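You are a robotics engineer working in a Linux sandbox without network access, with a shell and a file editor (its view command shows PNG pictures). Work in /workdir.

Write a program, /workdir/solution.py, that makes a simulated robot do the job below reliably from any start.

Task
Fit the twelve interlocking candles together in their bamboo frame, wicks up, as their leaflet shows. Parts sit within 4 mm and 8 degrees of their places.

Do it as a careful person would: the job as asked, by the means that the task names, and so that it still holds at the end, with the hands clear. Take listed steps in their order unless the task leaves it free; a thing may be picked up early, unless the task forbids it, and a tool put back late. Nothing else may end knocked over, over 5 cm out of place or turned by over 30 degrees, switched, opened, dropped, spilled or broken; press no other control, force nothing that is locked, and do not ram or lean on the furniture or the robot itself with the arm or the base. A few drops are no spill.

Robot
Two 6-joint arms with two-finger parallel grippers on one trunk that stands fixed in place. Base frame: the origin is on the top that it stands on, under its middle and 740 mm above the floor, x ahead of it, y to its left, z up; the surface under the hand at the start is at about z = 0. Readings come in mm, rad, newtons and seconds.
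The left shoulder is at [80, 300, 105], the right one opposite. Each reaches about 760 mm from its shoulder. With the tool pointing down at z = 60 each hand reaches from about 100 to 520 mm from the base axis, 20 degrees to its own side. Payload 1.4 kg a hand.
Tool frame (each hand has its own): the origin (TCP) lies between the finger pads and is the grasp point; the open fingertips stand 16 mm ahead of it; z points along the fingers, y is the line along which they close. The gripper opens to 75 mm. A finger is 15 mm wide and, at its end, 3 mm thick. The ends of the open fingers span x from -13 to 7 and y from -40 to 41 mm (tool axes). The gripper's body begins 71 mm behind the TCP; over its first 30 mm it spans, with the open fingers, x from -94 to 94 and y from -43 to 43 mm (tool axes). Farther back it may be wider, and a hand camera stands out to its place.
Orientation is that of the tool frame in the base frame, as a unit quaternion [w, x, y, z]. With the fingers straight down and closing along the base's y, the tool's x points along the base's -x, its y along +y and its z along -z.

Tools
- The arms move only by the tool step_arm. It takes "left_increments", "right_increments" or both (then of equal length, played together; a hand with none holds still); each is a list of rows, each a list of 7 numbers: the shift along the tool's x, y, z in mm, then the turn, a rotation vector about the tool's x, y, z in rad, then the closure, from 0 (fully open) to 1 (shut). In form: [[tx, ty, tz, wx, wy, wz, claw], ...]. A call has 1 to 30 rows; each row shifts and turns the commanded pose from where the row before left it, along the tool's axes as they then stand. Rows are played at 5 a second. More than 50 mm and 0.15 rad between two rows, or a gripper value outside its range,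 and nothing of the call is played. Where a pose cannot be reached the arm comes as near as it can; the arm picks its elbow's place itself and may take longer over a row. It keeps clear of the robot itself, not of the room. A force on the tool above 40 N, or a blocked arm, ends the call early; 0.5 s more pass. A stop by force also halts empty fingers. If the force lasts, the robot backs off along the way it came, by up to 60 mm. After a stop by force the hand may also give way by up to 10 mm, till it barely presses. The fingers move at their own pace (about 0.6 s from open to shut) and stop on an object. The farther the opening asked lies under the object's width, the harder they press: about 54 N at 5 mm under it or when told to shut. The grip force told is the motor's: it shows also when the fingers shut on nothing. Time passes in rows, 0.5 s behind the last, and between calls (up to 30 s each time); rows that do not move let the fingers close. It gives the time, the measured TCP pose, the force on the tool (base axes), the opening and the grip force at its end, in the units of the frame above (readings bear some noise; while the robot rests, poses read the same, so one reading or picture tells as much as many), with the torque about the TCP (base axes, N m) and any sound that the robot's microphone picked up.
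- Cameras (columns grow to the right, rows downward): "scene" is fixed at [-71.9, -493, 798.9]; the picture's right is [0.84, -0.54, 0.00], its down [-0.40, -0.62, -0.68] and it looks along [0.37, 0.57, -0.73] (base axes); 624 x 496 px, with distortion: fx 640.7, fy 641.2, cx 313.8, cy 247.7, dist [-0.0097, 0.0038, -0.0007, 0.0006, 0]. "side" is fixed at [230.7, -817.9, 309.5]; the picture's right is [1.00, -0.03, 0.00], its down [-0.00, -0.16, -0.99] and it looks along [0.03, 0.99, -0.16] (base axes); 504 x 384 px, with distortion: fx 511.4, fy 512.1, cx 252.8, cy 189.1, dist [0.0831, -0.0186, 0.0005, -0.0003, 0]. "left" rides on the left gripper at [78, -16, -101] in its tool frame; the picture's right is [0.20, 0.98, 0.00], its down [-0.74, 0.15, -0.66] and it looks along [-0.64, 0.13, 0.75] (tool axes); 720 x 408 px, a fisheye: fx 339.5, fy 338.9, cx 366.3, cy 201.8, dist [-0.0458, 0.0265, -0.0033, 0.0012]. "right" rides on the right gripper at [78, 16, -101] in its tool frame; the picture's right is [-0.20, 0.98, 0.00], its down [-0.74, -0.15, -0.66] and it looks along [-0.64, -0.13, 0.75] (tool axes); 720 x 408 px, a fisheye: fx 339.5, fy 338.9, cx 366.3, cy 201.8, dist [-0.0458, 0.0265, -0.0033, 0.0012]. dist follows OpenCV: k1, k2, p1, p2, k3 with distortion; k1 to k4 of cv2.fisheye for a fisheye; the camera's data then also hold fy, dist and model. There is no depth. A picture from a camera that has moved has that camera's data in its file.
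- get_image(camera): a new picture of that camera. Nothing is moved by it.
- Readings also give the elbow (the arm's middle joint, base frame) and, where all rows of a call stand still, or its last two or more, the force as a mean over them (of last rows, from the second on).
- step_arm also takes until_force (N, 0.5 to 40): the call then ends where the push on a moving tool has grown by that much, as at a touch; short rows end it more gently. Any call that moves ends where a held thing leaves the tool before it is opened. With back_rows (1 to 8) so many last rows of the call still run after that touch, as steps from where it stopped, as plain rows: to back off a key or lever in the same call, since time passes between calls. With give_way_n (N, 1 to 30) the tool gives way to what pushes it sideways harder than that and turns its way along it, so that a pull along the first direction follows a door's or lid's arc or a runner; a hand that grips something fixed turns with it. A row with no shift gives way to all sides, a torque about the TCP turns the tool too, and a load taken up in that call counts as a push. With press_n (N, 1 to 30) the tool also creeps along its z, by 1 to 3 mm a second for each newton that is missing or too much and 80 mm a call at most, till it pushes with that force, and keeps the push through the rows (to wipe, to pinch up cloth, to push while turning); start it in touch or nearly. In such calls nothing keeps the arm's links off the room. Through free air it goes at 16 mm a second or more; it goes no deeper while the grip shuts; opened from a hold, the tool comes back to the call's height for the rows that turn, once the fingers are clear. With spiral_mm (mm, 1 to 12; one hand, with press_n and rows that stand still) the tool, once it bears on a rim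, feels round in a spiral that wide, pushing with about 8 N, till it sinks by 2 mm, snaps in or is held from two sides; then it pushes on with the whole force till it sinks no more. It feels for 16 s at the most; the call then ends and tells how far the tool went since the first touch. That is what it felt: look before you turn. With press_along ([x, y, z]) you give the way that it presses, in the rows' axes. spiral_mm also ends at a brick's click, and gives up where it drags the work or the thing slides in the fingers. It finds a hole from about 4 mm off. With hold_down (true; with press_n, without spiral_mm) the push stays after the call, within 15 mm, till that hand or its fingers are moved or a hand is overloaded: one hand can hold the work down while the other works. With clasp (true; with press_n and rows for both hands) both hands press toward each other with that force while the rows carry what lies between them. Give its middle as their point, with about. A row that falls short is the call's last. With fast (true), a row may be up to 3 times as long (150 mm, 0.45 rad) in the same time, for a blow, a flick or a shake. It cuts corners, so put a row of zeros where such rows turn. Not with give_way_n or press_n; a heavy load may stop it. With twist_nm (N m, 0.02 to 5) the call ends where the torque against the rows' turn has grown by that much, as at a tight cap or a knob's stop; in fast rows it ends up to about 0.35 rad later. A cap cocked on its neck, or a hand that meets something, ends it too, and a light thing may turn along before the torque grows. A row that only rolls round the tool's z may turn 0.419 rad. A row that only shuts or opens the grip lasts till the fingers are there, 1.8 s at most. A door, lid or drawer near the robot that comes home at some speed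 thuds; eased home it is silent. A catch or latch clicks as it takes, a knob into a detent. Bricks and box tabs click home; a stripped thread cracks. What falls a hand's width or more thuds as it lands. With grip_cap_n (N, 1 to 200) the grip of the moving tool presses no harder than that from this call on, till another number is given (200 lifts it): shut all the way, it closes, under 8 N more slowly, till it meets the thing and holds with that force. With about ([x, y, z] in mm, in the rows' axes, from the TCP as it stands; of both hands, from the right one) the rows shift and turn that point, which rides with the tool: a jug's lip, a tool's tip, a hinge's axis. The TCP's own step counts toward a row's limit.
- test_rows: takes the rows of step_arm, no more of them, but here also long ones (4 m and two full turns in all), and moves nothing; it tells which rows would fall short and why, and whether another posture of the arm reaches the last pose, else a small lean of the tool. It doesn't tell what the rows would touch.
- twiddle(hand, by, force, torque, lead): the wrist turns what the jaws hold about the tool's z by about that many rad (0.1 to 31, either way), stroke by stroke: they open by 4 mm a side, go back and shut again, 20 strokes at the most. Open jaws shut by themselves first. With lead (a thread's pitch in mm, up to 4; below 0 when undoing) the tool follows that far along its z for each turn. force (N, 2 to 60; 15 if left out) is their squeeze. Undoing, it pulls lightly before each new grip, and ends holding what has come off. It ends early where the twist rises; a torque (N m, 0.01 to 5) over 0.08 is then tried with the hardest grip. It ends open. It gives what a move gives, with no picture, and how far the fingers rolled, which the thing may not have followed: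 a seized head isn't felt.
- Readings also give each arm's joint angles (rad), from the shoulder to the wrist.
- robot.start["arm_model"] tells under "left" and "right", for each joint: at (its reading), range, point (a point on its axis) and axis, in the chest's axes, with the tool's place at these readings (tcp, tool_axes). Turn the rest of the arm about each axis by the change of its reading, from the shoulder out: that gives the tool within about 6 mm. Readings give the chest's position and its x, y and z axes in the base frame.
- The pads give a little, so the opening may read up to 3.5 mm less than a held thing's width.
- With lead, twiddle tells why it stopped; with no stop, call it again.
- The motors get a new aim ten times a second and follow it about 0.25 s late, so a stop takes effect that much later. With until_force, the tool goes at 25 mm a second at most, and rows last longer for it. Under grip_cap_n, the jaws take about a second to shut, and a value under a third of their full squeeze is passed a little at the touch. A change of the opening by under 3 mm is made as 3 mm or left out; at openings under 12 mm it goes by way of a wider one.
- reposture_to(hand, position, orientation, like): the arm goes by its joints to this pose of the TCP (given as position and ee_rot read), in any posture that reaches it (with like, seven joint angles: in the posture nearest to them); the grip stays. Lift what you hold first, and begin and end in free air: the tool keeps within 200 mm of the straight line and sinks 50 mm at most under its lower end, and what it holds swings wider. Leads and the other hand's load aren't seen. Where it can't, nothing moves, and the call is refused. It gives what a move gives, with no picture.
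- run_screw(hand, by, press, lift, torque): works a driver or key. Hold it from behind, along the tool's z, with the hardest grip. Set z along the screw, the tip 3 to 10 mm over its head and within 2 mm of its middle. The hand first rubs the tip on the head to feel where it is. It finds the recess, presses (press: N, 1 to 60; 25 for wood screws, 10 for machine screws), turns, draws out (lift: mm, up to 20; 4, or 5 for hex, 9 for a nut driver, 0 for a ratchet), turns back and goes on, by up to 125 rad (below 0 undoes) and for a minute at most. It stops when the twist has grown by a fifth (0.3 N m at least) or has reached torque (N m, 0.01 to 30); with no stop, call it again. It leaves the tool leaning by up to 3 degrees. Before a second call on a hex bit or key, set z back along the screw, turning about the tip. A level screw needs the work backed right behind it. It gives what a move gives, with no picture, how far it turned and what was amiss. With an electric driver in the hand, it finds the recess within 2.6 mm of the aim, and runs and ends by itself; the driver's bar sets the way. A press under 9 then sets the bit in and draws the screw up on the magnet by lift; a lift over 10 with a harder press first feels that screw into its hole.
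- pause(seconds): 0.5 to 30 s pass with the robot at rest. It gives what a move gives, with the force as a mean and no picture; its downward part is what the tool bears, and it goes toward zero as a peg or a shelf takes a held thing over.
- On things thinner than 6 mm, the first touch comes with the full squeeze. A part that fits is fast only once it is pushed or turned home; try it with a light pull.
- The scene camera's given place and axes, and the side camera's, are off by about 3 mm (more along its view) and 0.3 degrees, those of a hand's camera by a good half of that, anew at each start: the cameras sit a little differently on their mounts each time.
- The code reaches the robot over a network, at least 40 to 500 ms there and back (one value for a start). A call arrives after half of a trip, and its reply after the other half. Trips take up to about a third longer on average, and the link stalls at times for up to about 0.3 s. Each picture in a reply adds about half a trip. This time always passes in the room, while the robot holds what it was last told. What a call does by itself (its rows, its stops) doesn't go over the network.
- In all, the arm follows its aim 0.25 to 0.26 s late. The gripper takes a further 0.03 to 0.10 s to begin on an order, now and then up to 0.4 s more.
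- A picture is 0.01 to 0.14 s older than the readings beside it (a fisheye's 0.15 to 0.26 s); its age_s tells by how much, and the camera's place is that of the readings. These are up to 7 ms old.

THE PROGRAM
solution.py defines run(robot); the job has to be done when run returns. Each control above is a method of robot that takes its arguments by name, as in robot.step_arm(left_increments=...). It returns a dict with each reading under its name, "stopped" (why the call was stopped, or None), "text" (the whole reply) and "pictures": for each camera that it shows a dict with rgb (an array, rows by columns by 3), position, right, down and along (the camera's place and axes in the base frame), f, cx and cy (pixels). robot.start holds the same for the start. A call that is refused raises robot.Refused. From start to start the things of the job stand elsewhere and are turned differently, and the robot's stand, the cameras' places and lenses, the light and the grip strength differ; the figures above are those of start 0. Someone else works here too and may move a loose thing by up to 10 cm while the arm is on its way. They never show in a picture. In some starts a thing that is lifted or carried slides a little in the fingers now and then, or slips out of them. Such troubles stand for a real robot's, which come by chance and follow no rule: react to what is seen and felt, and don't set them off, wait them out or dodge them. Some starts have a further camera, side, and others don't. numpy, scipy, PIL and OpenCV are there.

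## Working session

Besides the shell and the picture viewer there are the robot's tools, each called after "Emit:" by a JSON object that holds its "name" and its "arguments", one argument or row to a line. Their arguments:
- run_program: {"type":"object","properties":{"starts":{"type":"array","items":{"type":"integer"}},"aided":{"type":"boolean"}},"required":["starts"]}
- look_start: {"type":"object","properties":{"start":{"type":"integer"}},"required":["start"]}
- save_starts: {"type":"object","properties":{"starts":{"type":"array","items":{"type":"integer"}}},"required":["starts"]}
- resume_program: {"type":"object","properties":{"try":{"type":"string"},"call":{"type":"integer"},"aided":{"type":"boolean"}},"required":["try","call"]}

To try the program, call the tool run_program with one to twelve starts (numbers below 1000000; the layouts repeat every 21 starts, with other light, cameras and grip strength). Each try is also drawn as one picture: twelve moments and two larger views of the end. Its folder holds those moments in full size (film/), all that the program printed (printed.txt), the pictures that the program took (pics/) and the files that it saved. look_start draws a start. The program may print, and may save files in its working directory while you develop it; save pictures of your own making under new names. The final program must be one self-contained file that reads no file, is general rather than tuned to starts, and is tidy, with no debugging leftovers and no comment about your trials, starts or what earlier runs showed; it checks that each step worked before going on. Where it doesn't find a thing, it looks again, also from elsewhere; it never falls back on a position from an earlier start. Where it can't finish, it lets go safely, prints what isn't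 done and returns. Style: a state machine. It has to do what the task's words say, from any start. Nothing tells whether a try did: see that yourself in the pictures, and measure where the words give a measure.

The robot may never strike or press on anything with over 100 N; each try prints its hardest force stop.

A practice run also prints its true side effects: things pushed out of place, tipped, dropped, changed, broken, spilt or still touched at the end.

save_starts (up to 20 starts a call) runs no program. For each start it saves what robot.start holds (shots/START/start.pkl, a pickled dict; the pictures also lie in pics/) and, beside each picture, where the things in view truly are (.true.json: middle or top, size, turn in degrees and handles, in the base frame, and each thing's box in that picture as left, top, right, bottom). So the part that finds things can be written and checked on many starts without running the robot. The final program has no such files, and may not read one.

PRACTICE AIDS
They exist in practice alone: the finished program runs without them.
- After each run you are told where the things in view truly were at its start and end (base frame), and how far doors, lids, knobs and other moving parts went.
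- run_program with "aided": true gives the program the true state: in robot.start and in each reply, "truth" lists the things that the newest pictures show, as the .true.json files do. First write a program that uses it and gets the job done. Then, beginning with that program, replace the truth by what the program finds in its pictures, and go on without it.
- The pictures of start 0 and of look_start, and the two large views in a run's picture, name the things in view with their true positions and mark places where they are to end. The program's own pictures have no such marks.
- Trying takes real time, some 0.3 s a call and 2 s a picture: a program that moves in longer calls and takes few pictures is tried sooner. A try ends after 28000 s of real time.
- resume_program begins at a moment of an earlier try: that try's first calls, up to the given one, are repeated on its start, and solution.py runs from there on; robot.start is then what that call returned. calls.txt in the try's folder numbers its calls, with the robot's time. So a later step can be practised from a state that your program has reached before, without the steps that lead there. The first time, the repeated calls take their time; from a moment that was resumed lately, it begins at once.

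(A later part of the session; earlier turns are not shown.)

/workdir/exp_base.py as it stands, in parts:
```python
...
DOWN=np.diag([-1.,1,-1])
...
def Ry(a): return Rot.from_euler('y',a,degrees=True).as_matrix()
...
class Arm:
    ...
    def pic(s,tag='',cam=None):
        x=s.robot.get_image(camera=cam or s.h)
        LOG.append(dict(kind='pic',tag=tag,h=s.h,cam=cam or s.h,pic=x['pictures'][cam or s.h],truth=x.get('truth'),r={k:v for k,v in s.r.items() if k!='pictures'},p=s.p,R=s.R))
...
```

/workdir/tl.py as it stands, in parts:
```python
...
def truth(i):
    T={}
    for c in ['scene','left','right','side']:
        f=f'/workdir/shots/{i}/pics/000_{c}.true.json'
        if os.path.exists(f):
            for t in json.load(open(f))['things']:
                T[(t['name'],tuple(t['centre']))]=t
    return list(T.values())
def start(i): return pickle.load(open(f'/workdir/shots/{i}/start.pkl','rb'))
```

View /workdir/v/a.png

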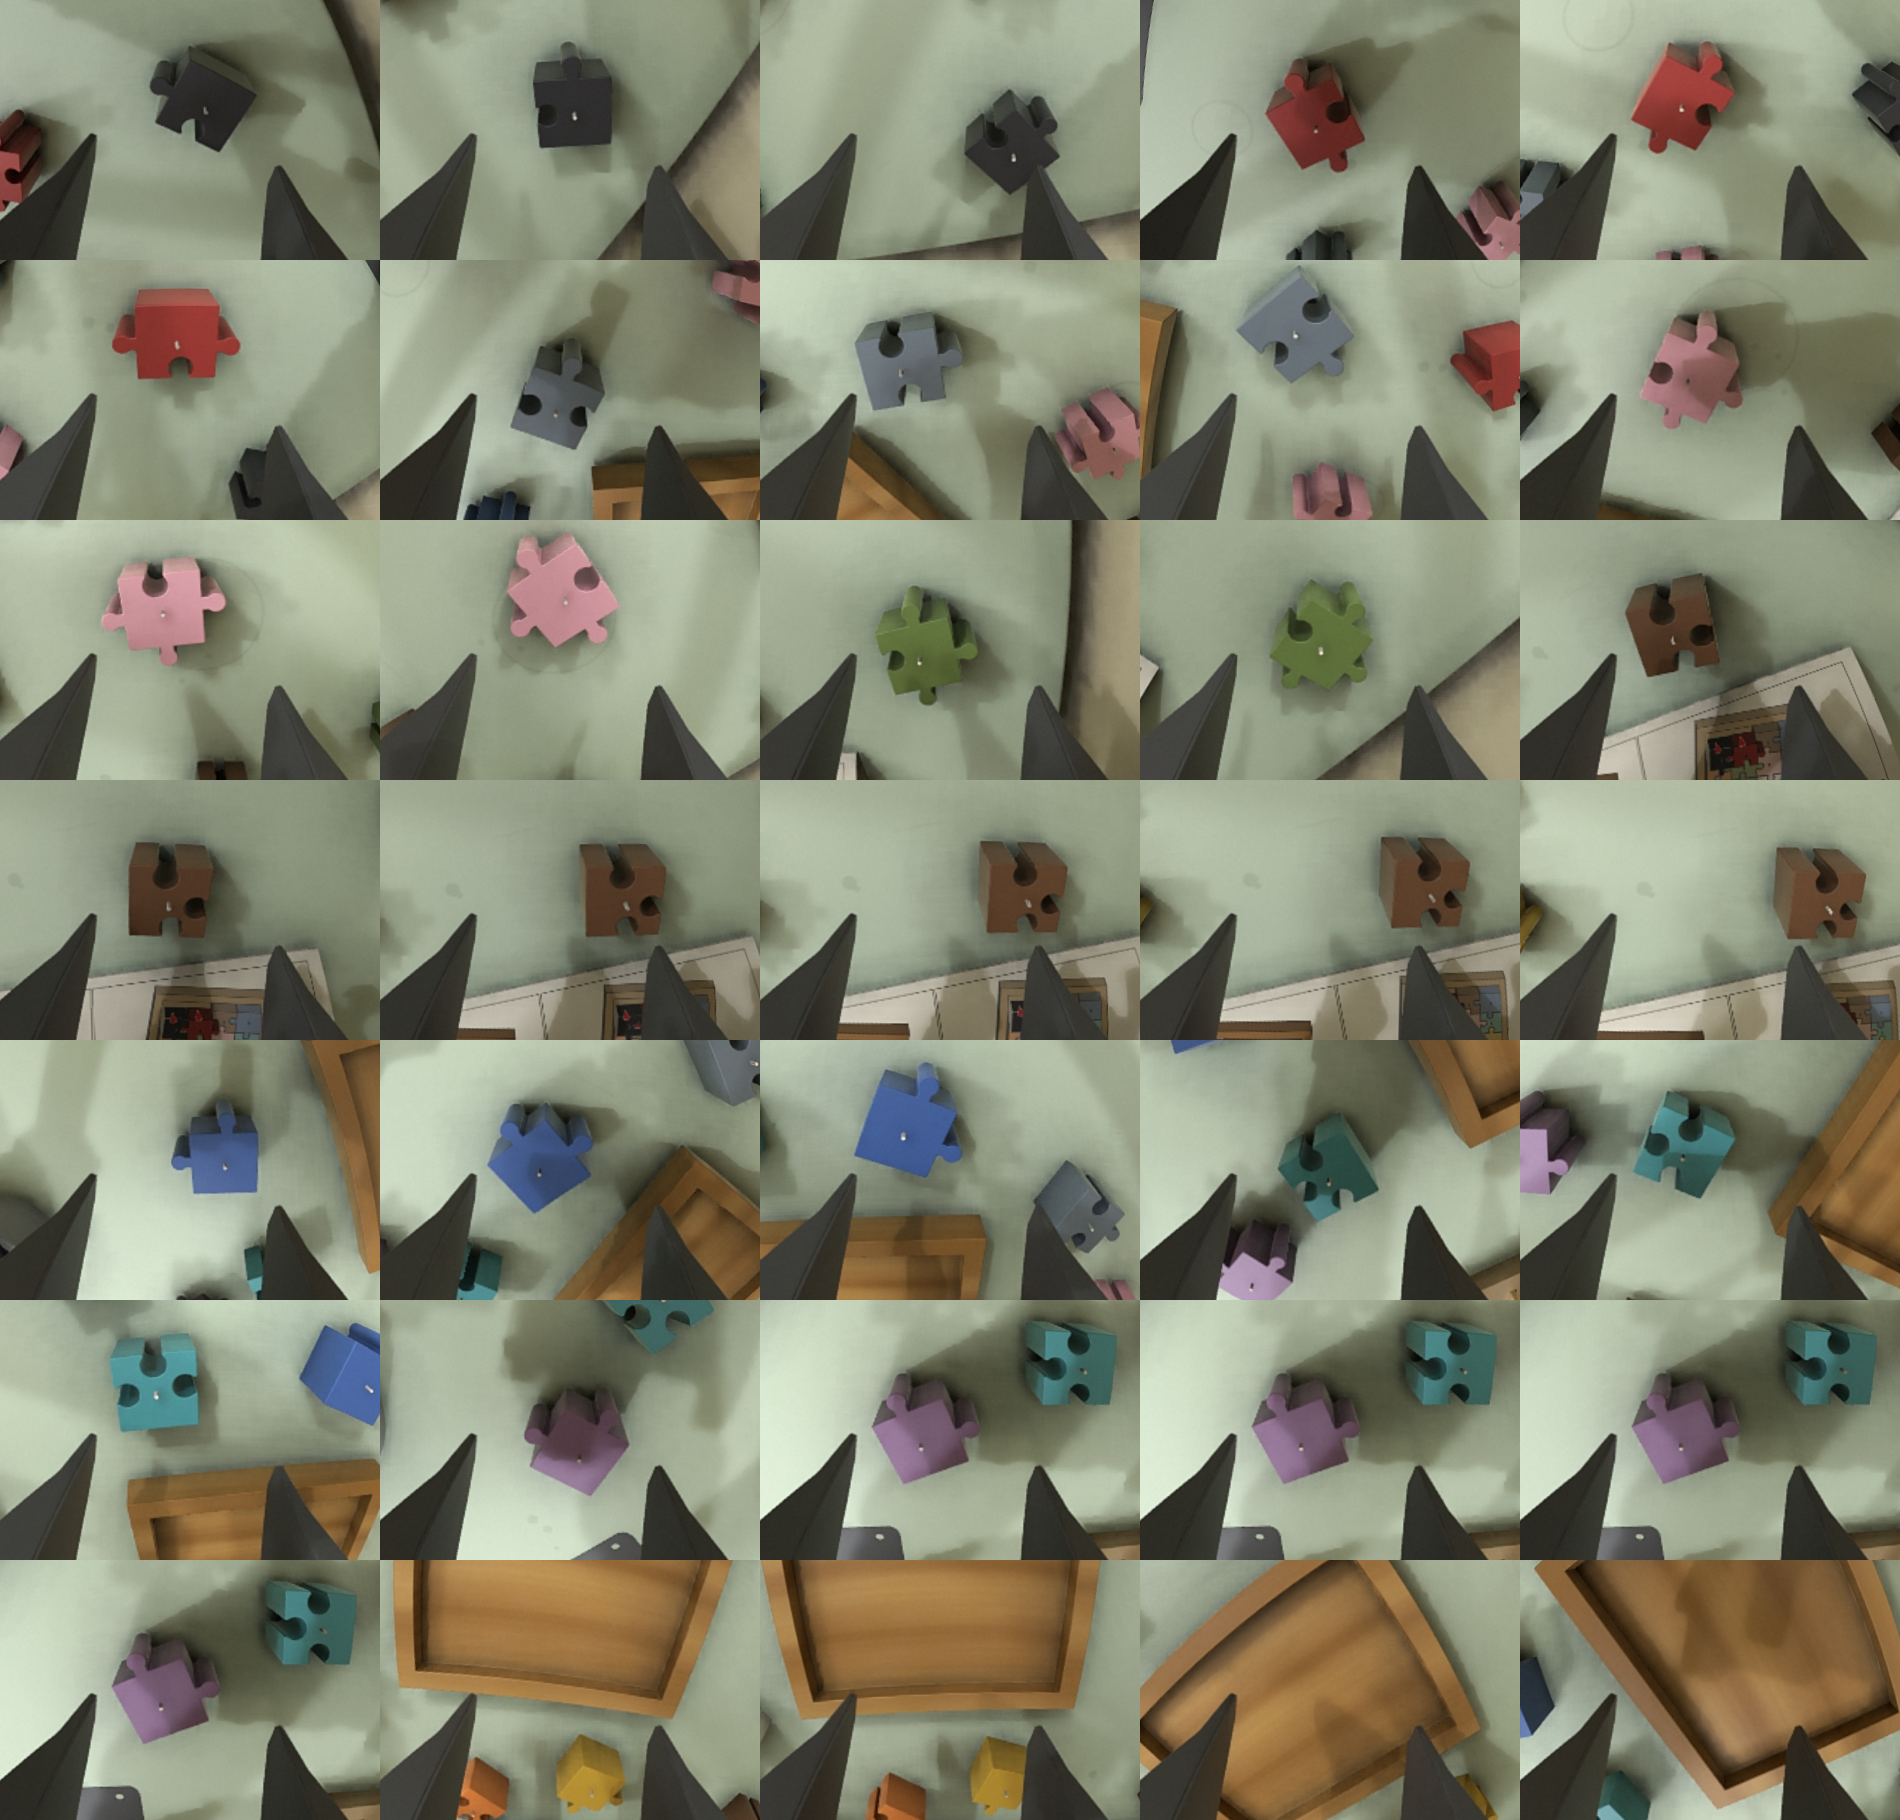

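View /workdir/runs/004_start0/film.png

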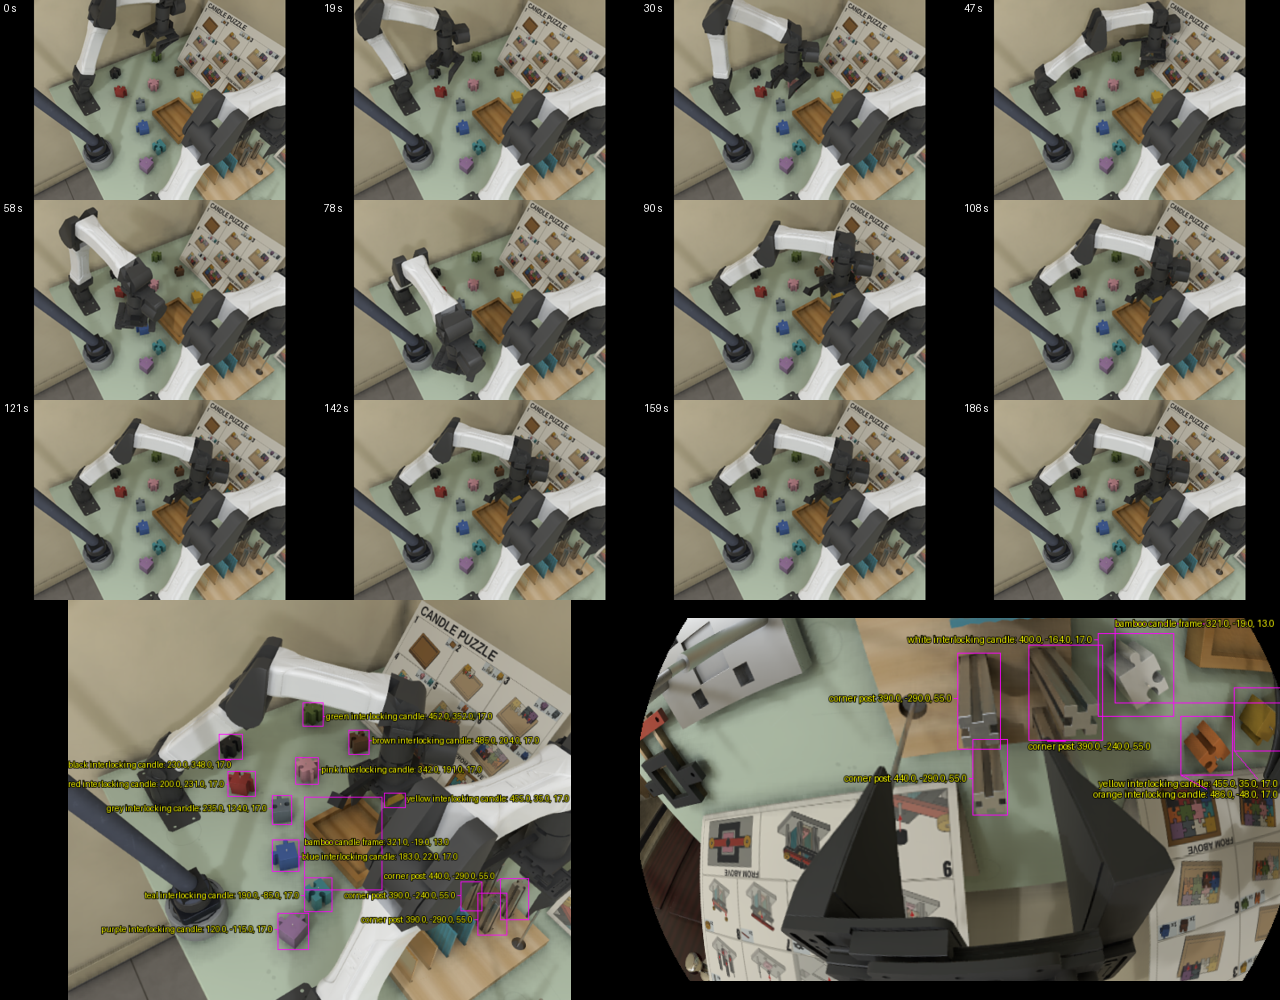

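```bash
cd /workdir; mkdir -p src; cat > kin0.py <<'E'
import numpy as np
from scipy.spatial.transform import Rotation as Rot
J=[0,1,3,4,5,6]
def rv(v):
    import cv2
    return cv2.Rodrigues(np.asarray(v,float))[0]
class Kin:
    def __init__(s,start,h):
        m=start['arm_model'][h]; c=np.array(start['chest position'])
        s.at=np.array(m['at'])[J]; s.rng=np.array(m['range'])[J]; s.pt=np.array(m['point'])[J]+c; s.ax=np.array(m['axis'])[J]
        s.ax/=np.linalg.norm(s.ax,axis=1)[:,None]
        s.p=np.array(m['tcp'])+c; s.R=Rot.from_matrix(np.array(m['tool_axes']).T).as_matrix()
    def fk(s,q,jac=False):
        R=np.eye(3);t=np.zeros(3);P=[];A=[]
        for i in range(6):
            P.append(R@s.pt[i]+t);A.append(R@s.ax[i])
            Ri=rv(s.ax[i]*(q[i]-s.at[i])); t=R@(s.pt[i]-Ri@s.pt[i])+t; R=R@Ri
        p=R@s.p+t
        if jac:
            P=np.array(P);A=np.array(A)
            return p,R@s.R,np.vstack([np.cross(A,p-P).T,A.T])
        return p,R@s.R
    def ik(s,p,R,q=None):
        q=s.at.copy() if q is None else np.array(q,float)
        for it in range(60):
            p0,R0,Jm=s.fk(q,True)
            e=np.r_[p-p0,200*Rot.from_matrix(R@R0.T).as_rotvec()]; Jm[3:]*=200
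            if np.linalg.norm(e)<1e-3: return q
            d=np.linalg.solve(Jm.T@Jm+1*np.eye(6),Jm.T@e); q=q+d*min(1,0.4/np.abs(d).max())
        return None
E
python3 -c "
import pickle,numpy as np
from kin0 import *; from tl import *; from exp_base import *
np.set_printoptions(precision=3,suppress=True,linewidth=160)
K=Kin(start(0),'left')
L=pickle.load(open('runs/004_start0/log.pkl','rb'))
g=[l for l in L if l['kind']=='go']
for l in g[:45]:
    q=np.array(l['r']['left_joint angles'])[J]; p,R=K.fk(q)
    qc=K.ik(l['p'],l['R'],q)
    print(l['tag'],l['p'].round(),'fkerr',(p-l['r']['left_position']).round(1),'cmd-q',None if qc is None else (1000*(qc-q)).round(), 'q4c',None if qc is None else qc[3].round(3))
for tilt in (0,5,10,15,20,30):
    out=[]
    for z in (25,40,60,80,100,130,160,200):
        best=[]
        for r in range(60,700,5):
            q=K.ik(np.array([60.+r,300,z]),Ry(-tilt)@DOWN)
            if q is not None and (q>K.rng[:,0]).all() and (q<K.rng[:,1]).all(): best.append(r)
        out.append((z,min(best),max(best)) if best else None)
    print(tilt,out)
for i in (0,1,5): 
    k=Kin(start(i),'left'); print(k.fk(np.zeros(6))[0],k.pt[0]); k=Kin(start(i),'right'); print(k.fk(np.zeros(6))[0])
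"
```

```text
 [400. 297. 120.] fkerr [0.1 0.  0.2] cmd-q [ 1.  4. -5.  8.  4.  1.] q4c 1.396
 [243. 335.  75.] fkerr [-0.1  0.1  0.1] cmd-q [-1. -5.  0. -2. -0. -5.] q4c 1.138
 [247. 353.  75.] fkerr [-0.1  0.1  0.2] cmd-q [-1. -1. -3.  0. -2.  7.] q4c 1.122
 [234. 365.  75.] fkerr [0.  0.1 0.1] cmd-q [-92. -20.  19.  61. 143. 157.] q4c 1.138
 [201. 213.  75.] fkerr [0.1 0.1 0. ] cmd-q [15. -9. -6. -1. -5. -8.] q4c 1.158
 [216. 223.  75.] fkerr [-0.2 -0.1 -0.3] cmd-q [ 13.  -6.  -8.  -3. -10.   3.] q4c 1.135
 [215. 241.  75.] fkerr [ 0.2 -0.1  0.2] cmd-q [ 11. -10.   2.  -0. -17.   5.] q4c 1.159
 [230. 107.  75.] fkerr [-0.2  0.1 -0.1] cmd-q [ 11.  -7. -14.   1.  -3.  -5.] q4c 1.118
 [248. 111.  75.] fkerr [-0.2  0.3 -0.2] cmd-q [ 15. -12. -10.   4.  -5.   9.] q4c 1.13
 [252. 129.  75.] fkerr [-0.1  0.4 -0.1] cmd-q [ 15. -20.  -1.  -4.  -9.   9.] q4c 1.118
 [345. 173.  75.] fkerr [-0.1  0.1 -0.5] cmd-q [ 12. -12.  -6.   4. -10.  -4.] q4c 1.154
 [359. 185.  75.] fkerr [-0.1 -0.1 -0.9] cmd-q [ 13.  -7.  -9.   4. -10.   9.] q4c 1.187
 [356. 202.  75.] fkerr [ 0.2  0.1 -0.1] cmd-q [ 10. -10.  -1.  -4. -17.   3.] q4c 1.153
 [452. 352.  75.] fkerr [ 0.2 -0.2  0. ] cmd-q [ 12.  -9.   9.  -3. -17.  -1.] q4c 1.343
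 [452. 352.  75.] fkerr [-0.2  0.2 -0.3] cmd-q [ 6. -9.  4. 10. -0. 24.] q4c 1.342
 [485. 204.  75.] fkerr [-0.4  0.4 -0.1] cmd-q [ 13.  -3. -15.  67. -16.  -8.] q4c 1.523
 [485. 204.  75.] fkerr [ 0.  -0.2 -0.5] cmd-q [-46.  -5. -19.  66. -14. 521.] q4c 1.523
 [455.  35.  75.] fkerr [ 0.1  0.4 -0.2] cmd-q None q4c None
 [455.  35.  75.] fkerr [0.5 0.4 0.2] cmd-q None q4c None
 [486. -48.  75.] fkerr [-0.   0.1 -0.7] cmd-q None q4c None
 [486. -48.  75.] fkerr [0.4 0.3 0.3] cmd-q None q4c None
 [172.   7.  75.] fkerr [ 0.1  0.2 -0.1] cmd-q [ -10.    3.   75. -110.   47.  -22.] q4c 1.155
 [190.   6.  75.] fkerr [ 0.1  0.1 -0.1] cmd-q [-1. -3.  2. -7. 11. 14.] q4c 1.189
 [201.  20.  75.] fkerr [0.1 0.3 0.3] cmd-q [-2. -7.  4. -7.  4. 14.] q4c 1.155
 [178. -99.  75.] fkerr [0.3 0.2 0.3] cmd-q [  0.   9. -11.   5.   7.   5.] q4c 1.359
 [ 196. -102.   75.] fkerr [-0.4 -0.1  0.1] cmd-q [-3. -7. 13. -7.  7. 12.] q4c 1.477
 [208. -89.  75.] fkerr [-0.1  0.  -0. ] cmd-q [ -3. -10.  10. -13.   4.  14.] q4c 1.359
 [ 106. -126.   75.] fkerr [-0.5  0.2 -0.1] cmd-q [-2.  2. -1. -5.  7.  1.] q4c 1.407
 [ 123. -133.   75.] fkerr [ 0.3  0.4 -0.3] cmd-q [-46.  46. -83.  41.   5. 328.] q4c 1.565
 [ 137. -122.   75.] fkerr [ 0.3  0.5 -0.4] cmd-q [-164. -152.  274. -118.    5. 1256.] q4c 1.406
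 [ 400. -164.   75.] fkerr [ 0.3  0.6 -0.4] cmd-q None q4c None
 [ 400. -164.   75.] fkerr [ 0.3  0.6 -0.4] cmd-q None q4c None
 [300.   0. 100.] fkerr [ 0.3 -0.1  0. ] cmd-q [  3.   5. -13.   0.  -2.   1.] q4c 1.379
 [370. -19. 100.] fkerr [-0.2 -0.2 -0.2] cmd-q [ -16.  203. -378.  217.   -3.  -28.] q4c 1.704
 [321. -70.  80.] fkerr [ 0.  -0.1 -0.6] cmd-q None q4c None
 [321. -19.  70.] fkerr [-0.1  0.2  0.2] cmd-q [  2.   9. -25. -41.   7.  -6.] q4c 1.395
 [280. -50.  70.] fkerr [0.2 0.2 0.4] cmd-q [ 1. -2.  5. -6. -3.  3.] q4c 1.303
 [340. -19.  70.] fkerr [-0.   0.  -0.2] cmd-q [-2. -3.  7. -1. -0. 17.] q4c 1.39
step0 [341. -19.  70.] fkerr [ 0.4  0.1 -0.3] cmd-q [-2. -1.  7.  2. -0. 15.] q4c 1.393
step0 [342. -19.  70.] fkerr [ 0.  -0.2  0.2] cmd-q [-2.  3.  2.  5. -0. 16.] q4c 1.396
step0 [343. -19.  70.] fkerr [-0.2  0.2 -0.2] cmd-q [-4.  5.  3.  6. -0. 14.] q4c 1.399
step0 [344. -19.  70.] fkerr [-0.   0.2 -0.1] cmd-q [-3.  7. -2.  9. -0. 12.] q4c 1.402
step0 [345. -19.  70.] fkerr [-0.1  0.3  0.2] cmd-q [-3.  8. -4. 10. -0. 11.] q4c 1.405
step0 [346. -19.  70.] fkerr [0.  0.3 0.2] cmd-q [-2.  3.  5.  8. -0.  9.] q4c 1.408
step0 [345. -19.  70.] fkerr [-0.3  0.5 -0. ] cmd-q [-3. -1. 10.  5. -0. 11.] q4c 1.405
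0 [(25, 60, 460), (40, 60, 455), (60, 60, 440), (80, 60, 425), (100, 60, 410), (130, 70, 375), (160, 125, 320), None]
5 [(25, 60, 485), (40, 60, 480), (60, 60, 470), (80, 60, 455), (100, 60, 440), (130, 65, 415), (160, 105, 375), None]
10 [(25, 60, 505), (40, 60, 500), (60, 60, 490), (80, 60, 480), (100, 60, 470), (130, 60, 445), (160, 90, 415), (200, 160, 345)]
15 [(25, 60, 525), (40, 60, 520), (60, 60, 515), (80, 60, 505), (100, 60, 495), (130, 60, 475), (160, 80, 450), (200, 130, 400)]
20 [(25, 60, 550), (40, 60, 545), (60, 60, 535), (80, 60, 525), (100, 60, 520), (130, 60, 500), (160, 70, 480), (200, 110, 440)]
30 [(25, 60, 595), (40, 60, 590), (60, 60, 580), (80, 60, 575), (100, 60, 565), (130, 60, 550), (160, 60, 530), (200, 80, 500)]
[ 64.07  133.753 687.958] [ 60.  300.1  64.1]
[  63.908 -133.561  687.885]
[ 64.181 133.699 688.296] [ 60.2 300.   64.4]
[  64.226 -133.764  688.398]
[ 64.162 133.593 687.888] [ 60.  299.9  63.9]
[  63.964 -133.774  687.874]
```

```bash
cd /workdir; cat > cam0.py <<'E'
import numpy as np, cv2
class Cam:
    def __init__(s,pic):
        s.rgb=pic['rgb']; s.p=np.array(pic['position'],float)
        R=np.array([pic['right'],pic['down'],pic['along']],float).T
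        u,_,vt=np.linalg.svd(R); s.R=u@vt
        s.f=np.array([pic['f'],pic.get('fy',pic['f'])]); s.c=np.array([pic['cx'],pic['cy']]); s.k=np.array(pic.get('dist',[0]*5),float); s.fish=pic.get('model')=='fisheye'
    def pix(s,X):
        x,y,z=X[...,0],X[...,1],X[...,2];k=s.k
        if s.fish:
            r=np.hypot(x,y)+1e-9; t=np.arctan2(r,z); t2=t*t
            g=t*(1+t2*(k[0]+t2*(k[1]+t2*(k[2]+t2*k[3]))))/r
            return np.stack([x*g,y*g],-1)*s.f+s.c
        x=x/z;y=y/z;r2=x*x+y*y;g=1+r2*(k[0]+r2*(k[1]+r2*k[4]))
        return np.stack([x*g+2*k[2]*x*y+k[3]*(r2+2*x*x),y*g+k[2]*(r2+2*y*y)+2*k[3]*x*y],-1)*s.f+s.c
    def proj(s,P): return s.pix((np.asarray(P,float)-s.p)@s.R)
    def ray(s,uv):
        uv=np.asarray(uv,float).reshape(-1,1,2);K=np.array([[s.f[0],0,s.c[0]],[0,s.f[1],s.c[1]],[0,0,1]])
        n=(cv2.fisheye.undistortPoints(uv,K,s.k) if s.fish else cv2.undistortPoints(uv,K,s.k)).reshape(-1,2)
        return np.c_[n,np.ones(len(n))]@s.R.T
    def at(s,uv,z):
        d=s.ray(uv); return s.p+d*((z-s.p[2])/d[:,2:3])
E
python3 -c "
from cam0 import *; from tl import *
tiles=[]
for i in (0,3,4,5,9,18):
    c=Cam(start(i)['pictures']['scene'])
    X,Y=np.meshgrid(np.arange(800,-200,-2.),np.arange(650,-550,-2.),indexing='ij')
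    uv=c.proj(np.stack([X,Y,0*X],-1)).astype(np.float32)
    im=cv2.remap(c.rgb,uv[...,0],uv[...,1],1)[:,:,::-1].copy()
    for x in range(-100,800,100): cv2.line(im,(0,(800-x)//2),(600,(800-x)//2),(255,255,255),1); cv2.putText(im,str(x),(0,(800-x)//2),0,.4,(0,0,255))
    for y in range(-500,700,100): cv2.line(im,((650-y)//2,0),((650-y)//2,500),(255,255,255),1); cv2.putText(im,str(y),((650-y)//2,495),0,.4,(0,0,255))
    tiles.append(im)
cv2.imwrite('v/a.png',np.vstack([np.hstack(tiles[:3]),np.hstack(tiles[3:])]))
a=cv2.imread('shots/18/pics/000_scene.png')[60:260,330:560]; b=cv2.imread('shots/3/pics/000_scene.png')[0:200,180:410]; c=cv2.imread('shots/3/pics/000_side.png')[0:200,270:500]
cv2.imwrite('v/b.png',cv2.resize(np.hstack([a,b,c]),None,fx=2.7,fy=2.7,interpolation=cv2.INTER_CUBIC))
"
```

```text
(no output)
```

View /workdir/v/a.png

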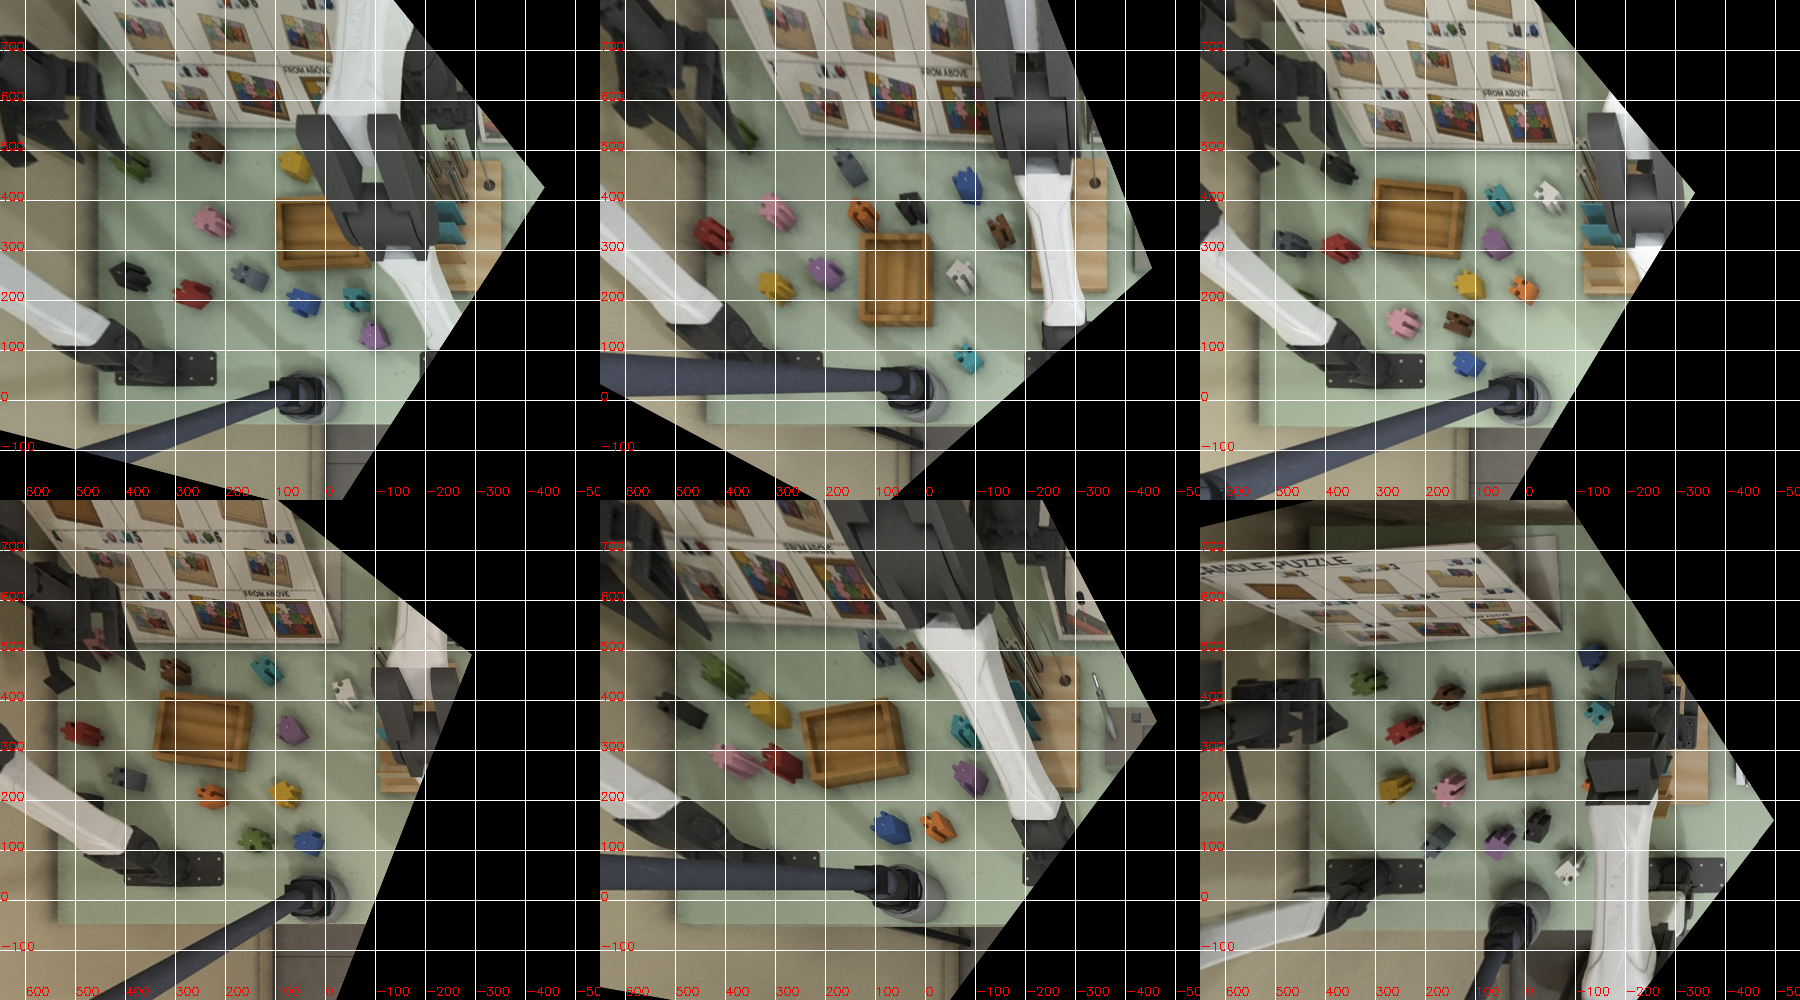

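View /workdir/v/b.png

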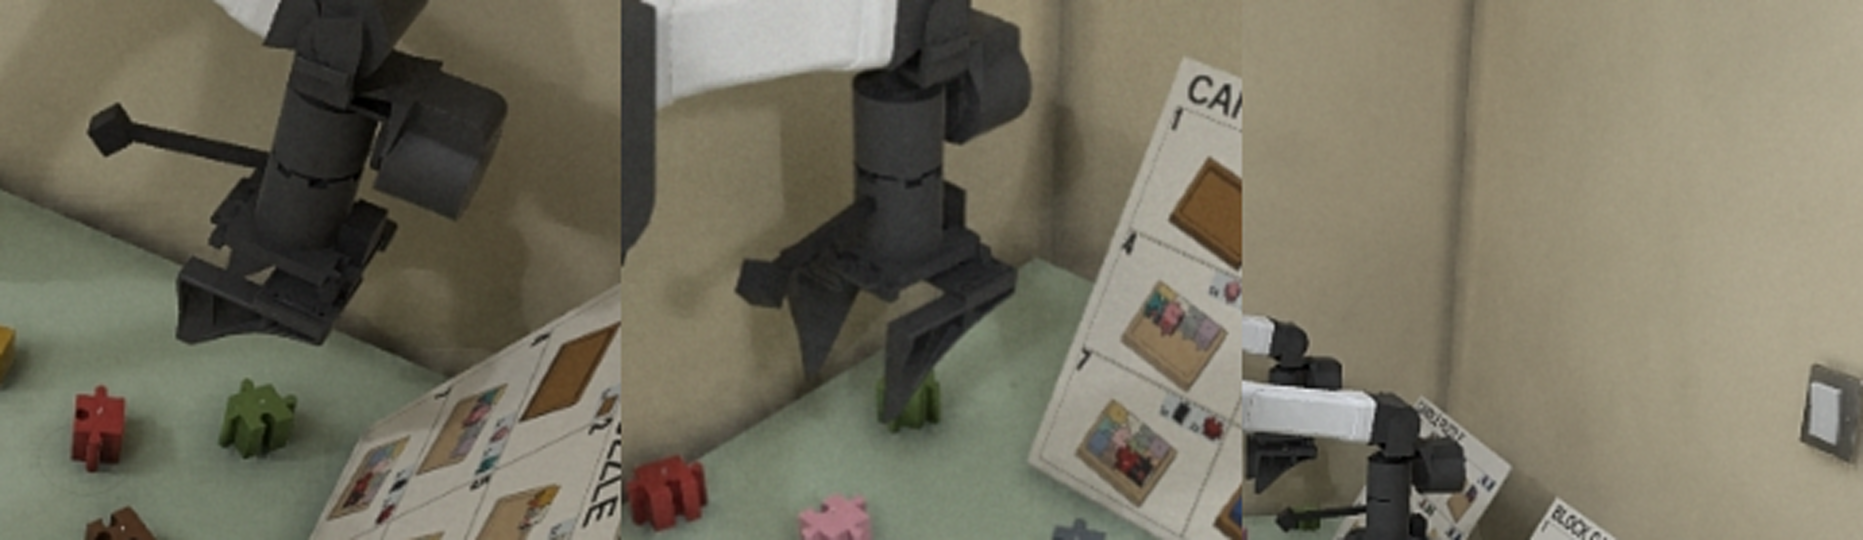

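```bash
cd /workdir
python3 -c "
from cam0 import *; from tl import *
L=pickle.load(open('runs/004_start0/log.pkl','rb'))
T={t['name'].split()[0]:t for t in truth(0)}
pics=[l for l in L if l['kind']=='pic']
L3=[]
import json
def load(f):
    d=json.load(open(f+'.json')); d['rgb']=cv2.imread(f+'.png')[:,:,::-1].copy(); return d
sel={'yellow':load('runs/003_start0/pics/011_left'),'white':start(0)['pictures']['right'],'grey':pics[7]['pic'],'purple':pics[27]['pic'],'teal':pics[25]['pic'],'pink':pics[10]['pic'],'green':pics[13]['pic'],'orange':load('runs/003_start0/pics/011_left'),'blue':pics[22]['pic'],'brown':pics[16]['pic'],'red':pics[5]['pic'],'black':pics[1]['pic']}
tiles=[]
for n,p in sel.items():
    c=Cam(p); t=T[n]; a=np.radians(t['yaw'])
    U,V=np.meshgrid(np.arange(-45,45,.25),np.arange(45,-45,-.25))
    P=np.stack([t['centre'][0]+np.cos(a)*U-np.sin(a)*V,t['centre'][1]+np.sin(a)*U+np.cos(a)*V,34+0*U],-1)
    uv=c.proj(P).astype(np.float32)
    im=cv2.remap(c.rgb,uv[...,0],uv[...,1],cv2.INTER_CUBIC)[:,:,::-1].copy()
    im=(255*(im/255.)**0.75).astype(np.uint8)
    cv2.drawMarker(im,(180,180),(255,255,255),0,10)
    tiles.append(im)
cv2.imwrite('v/a.png',np.vstack([np.hstack(tiles[i:i+4]) for i in (0,4,8)]))
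"
```

```text
(no output)
```

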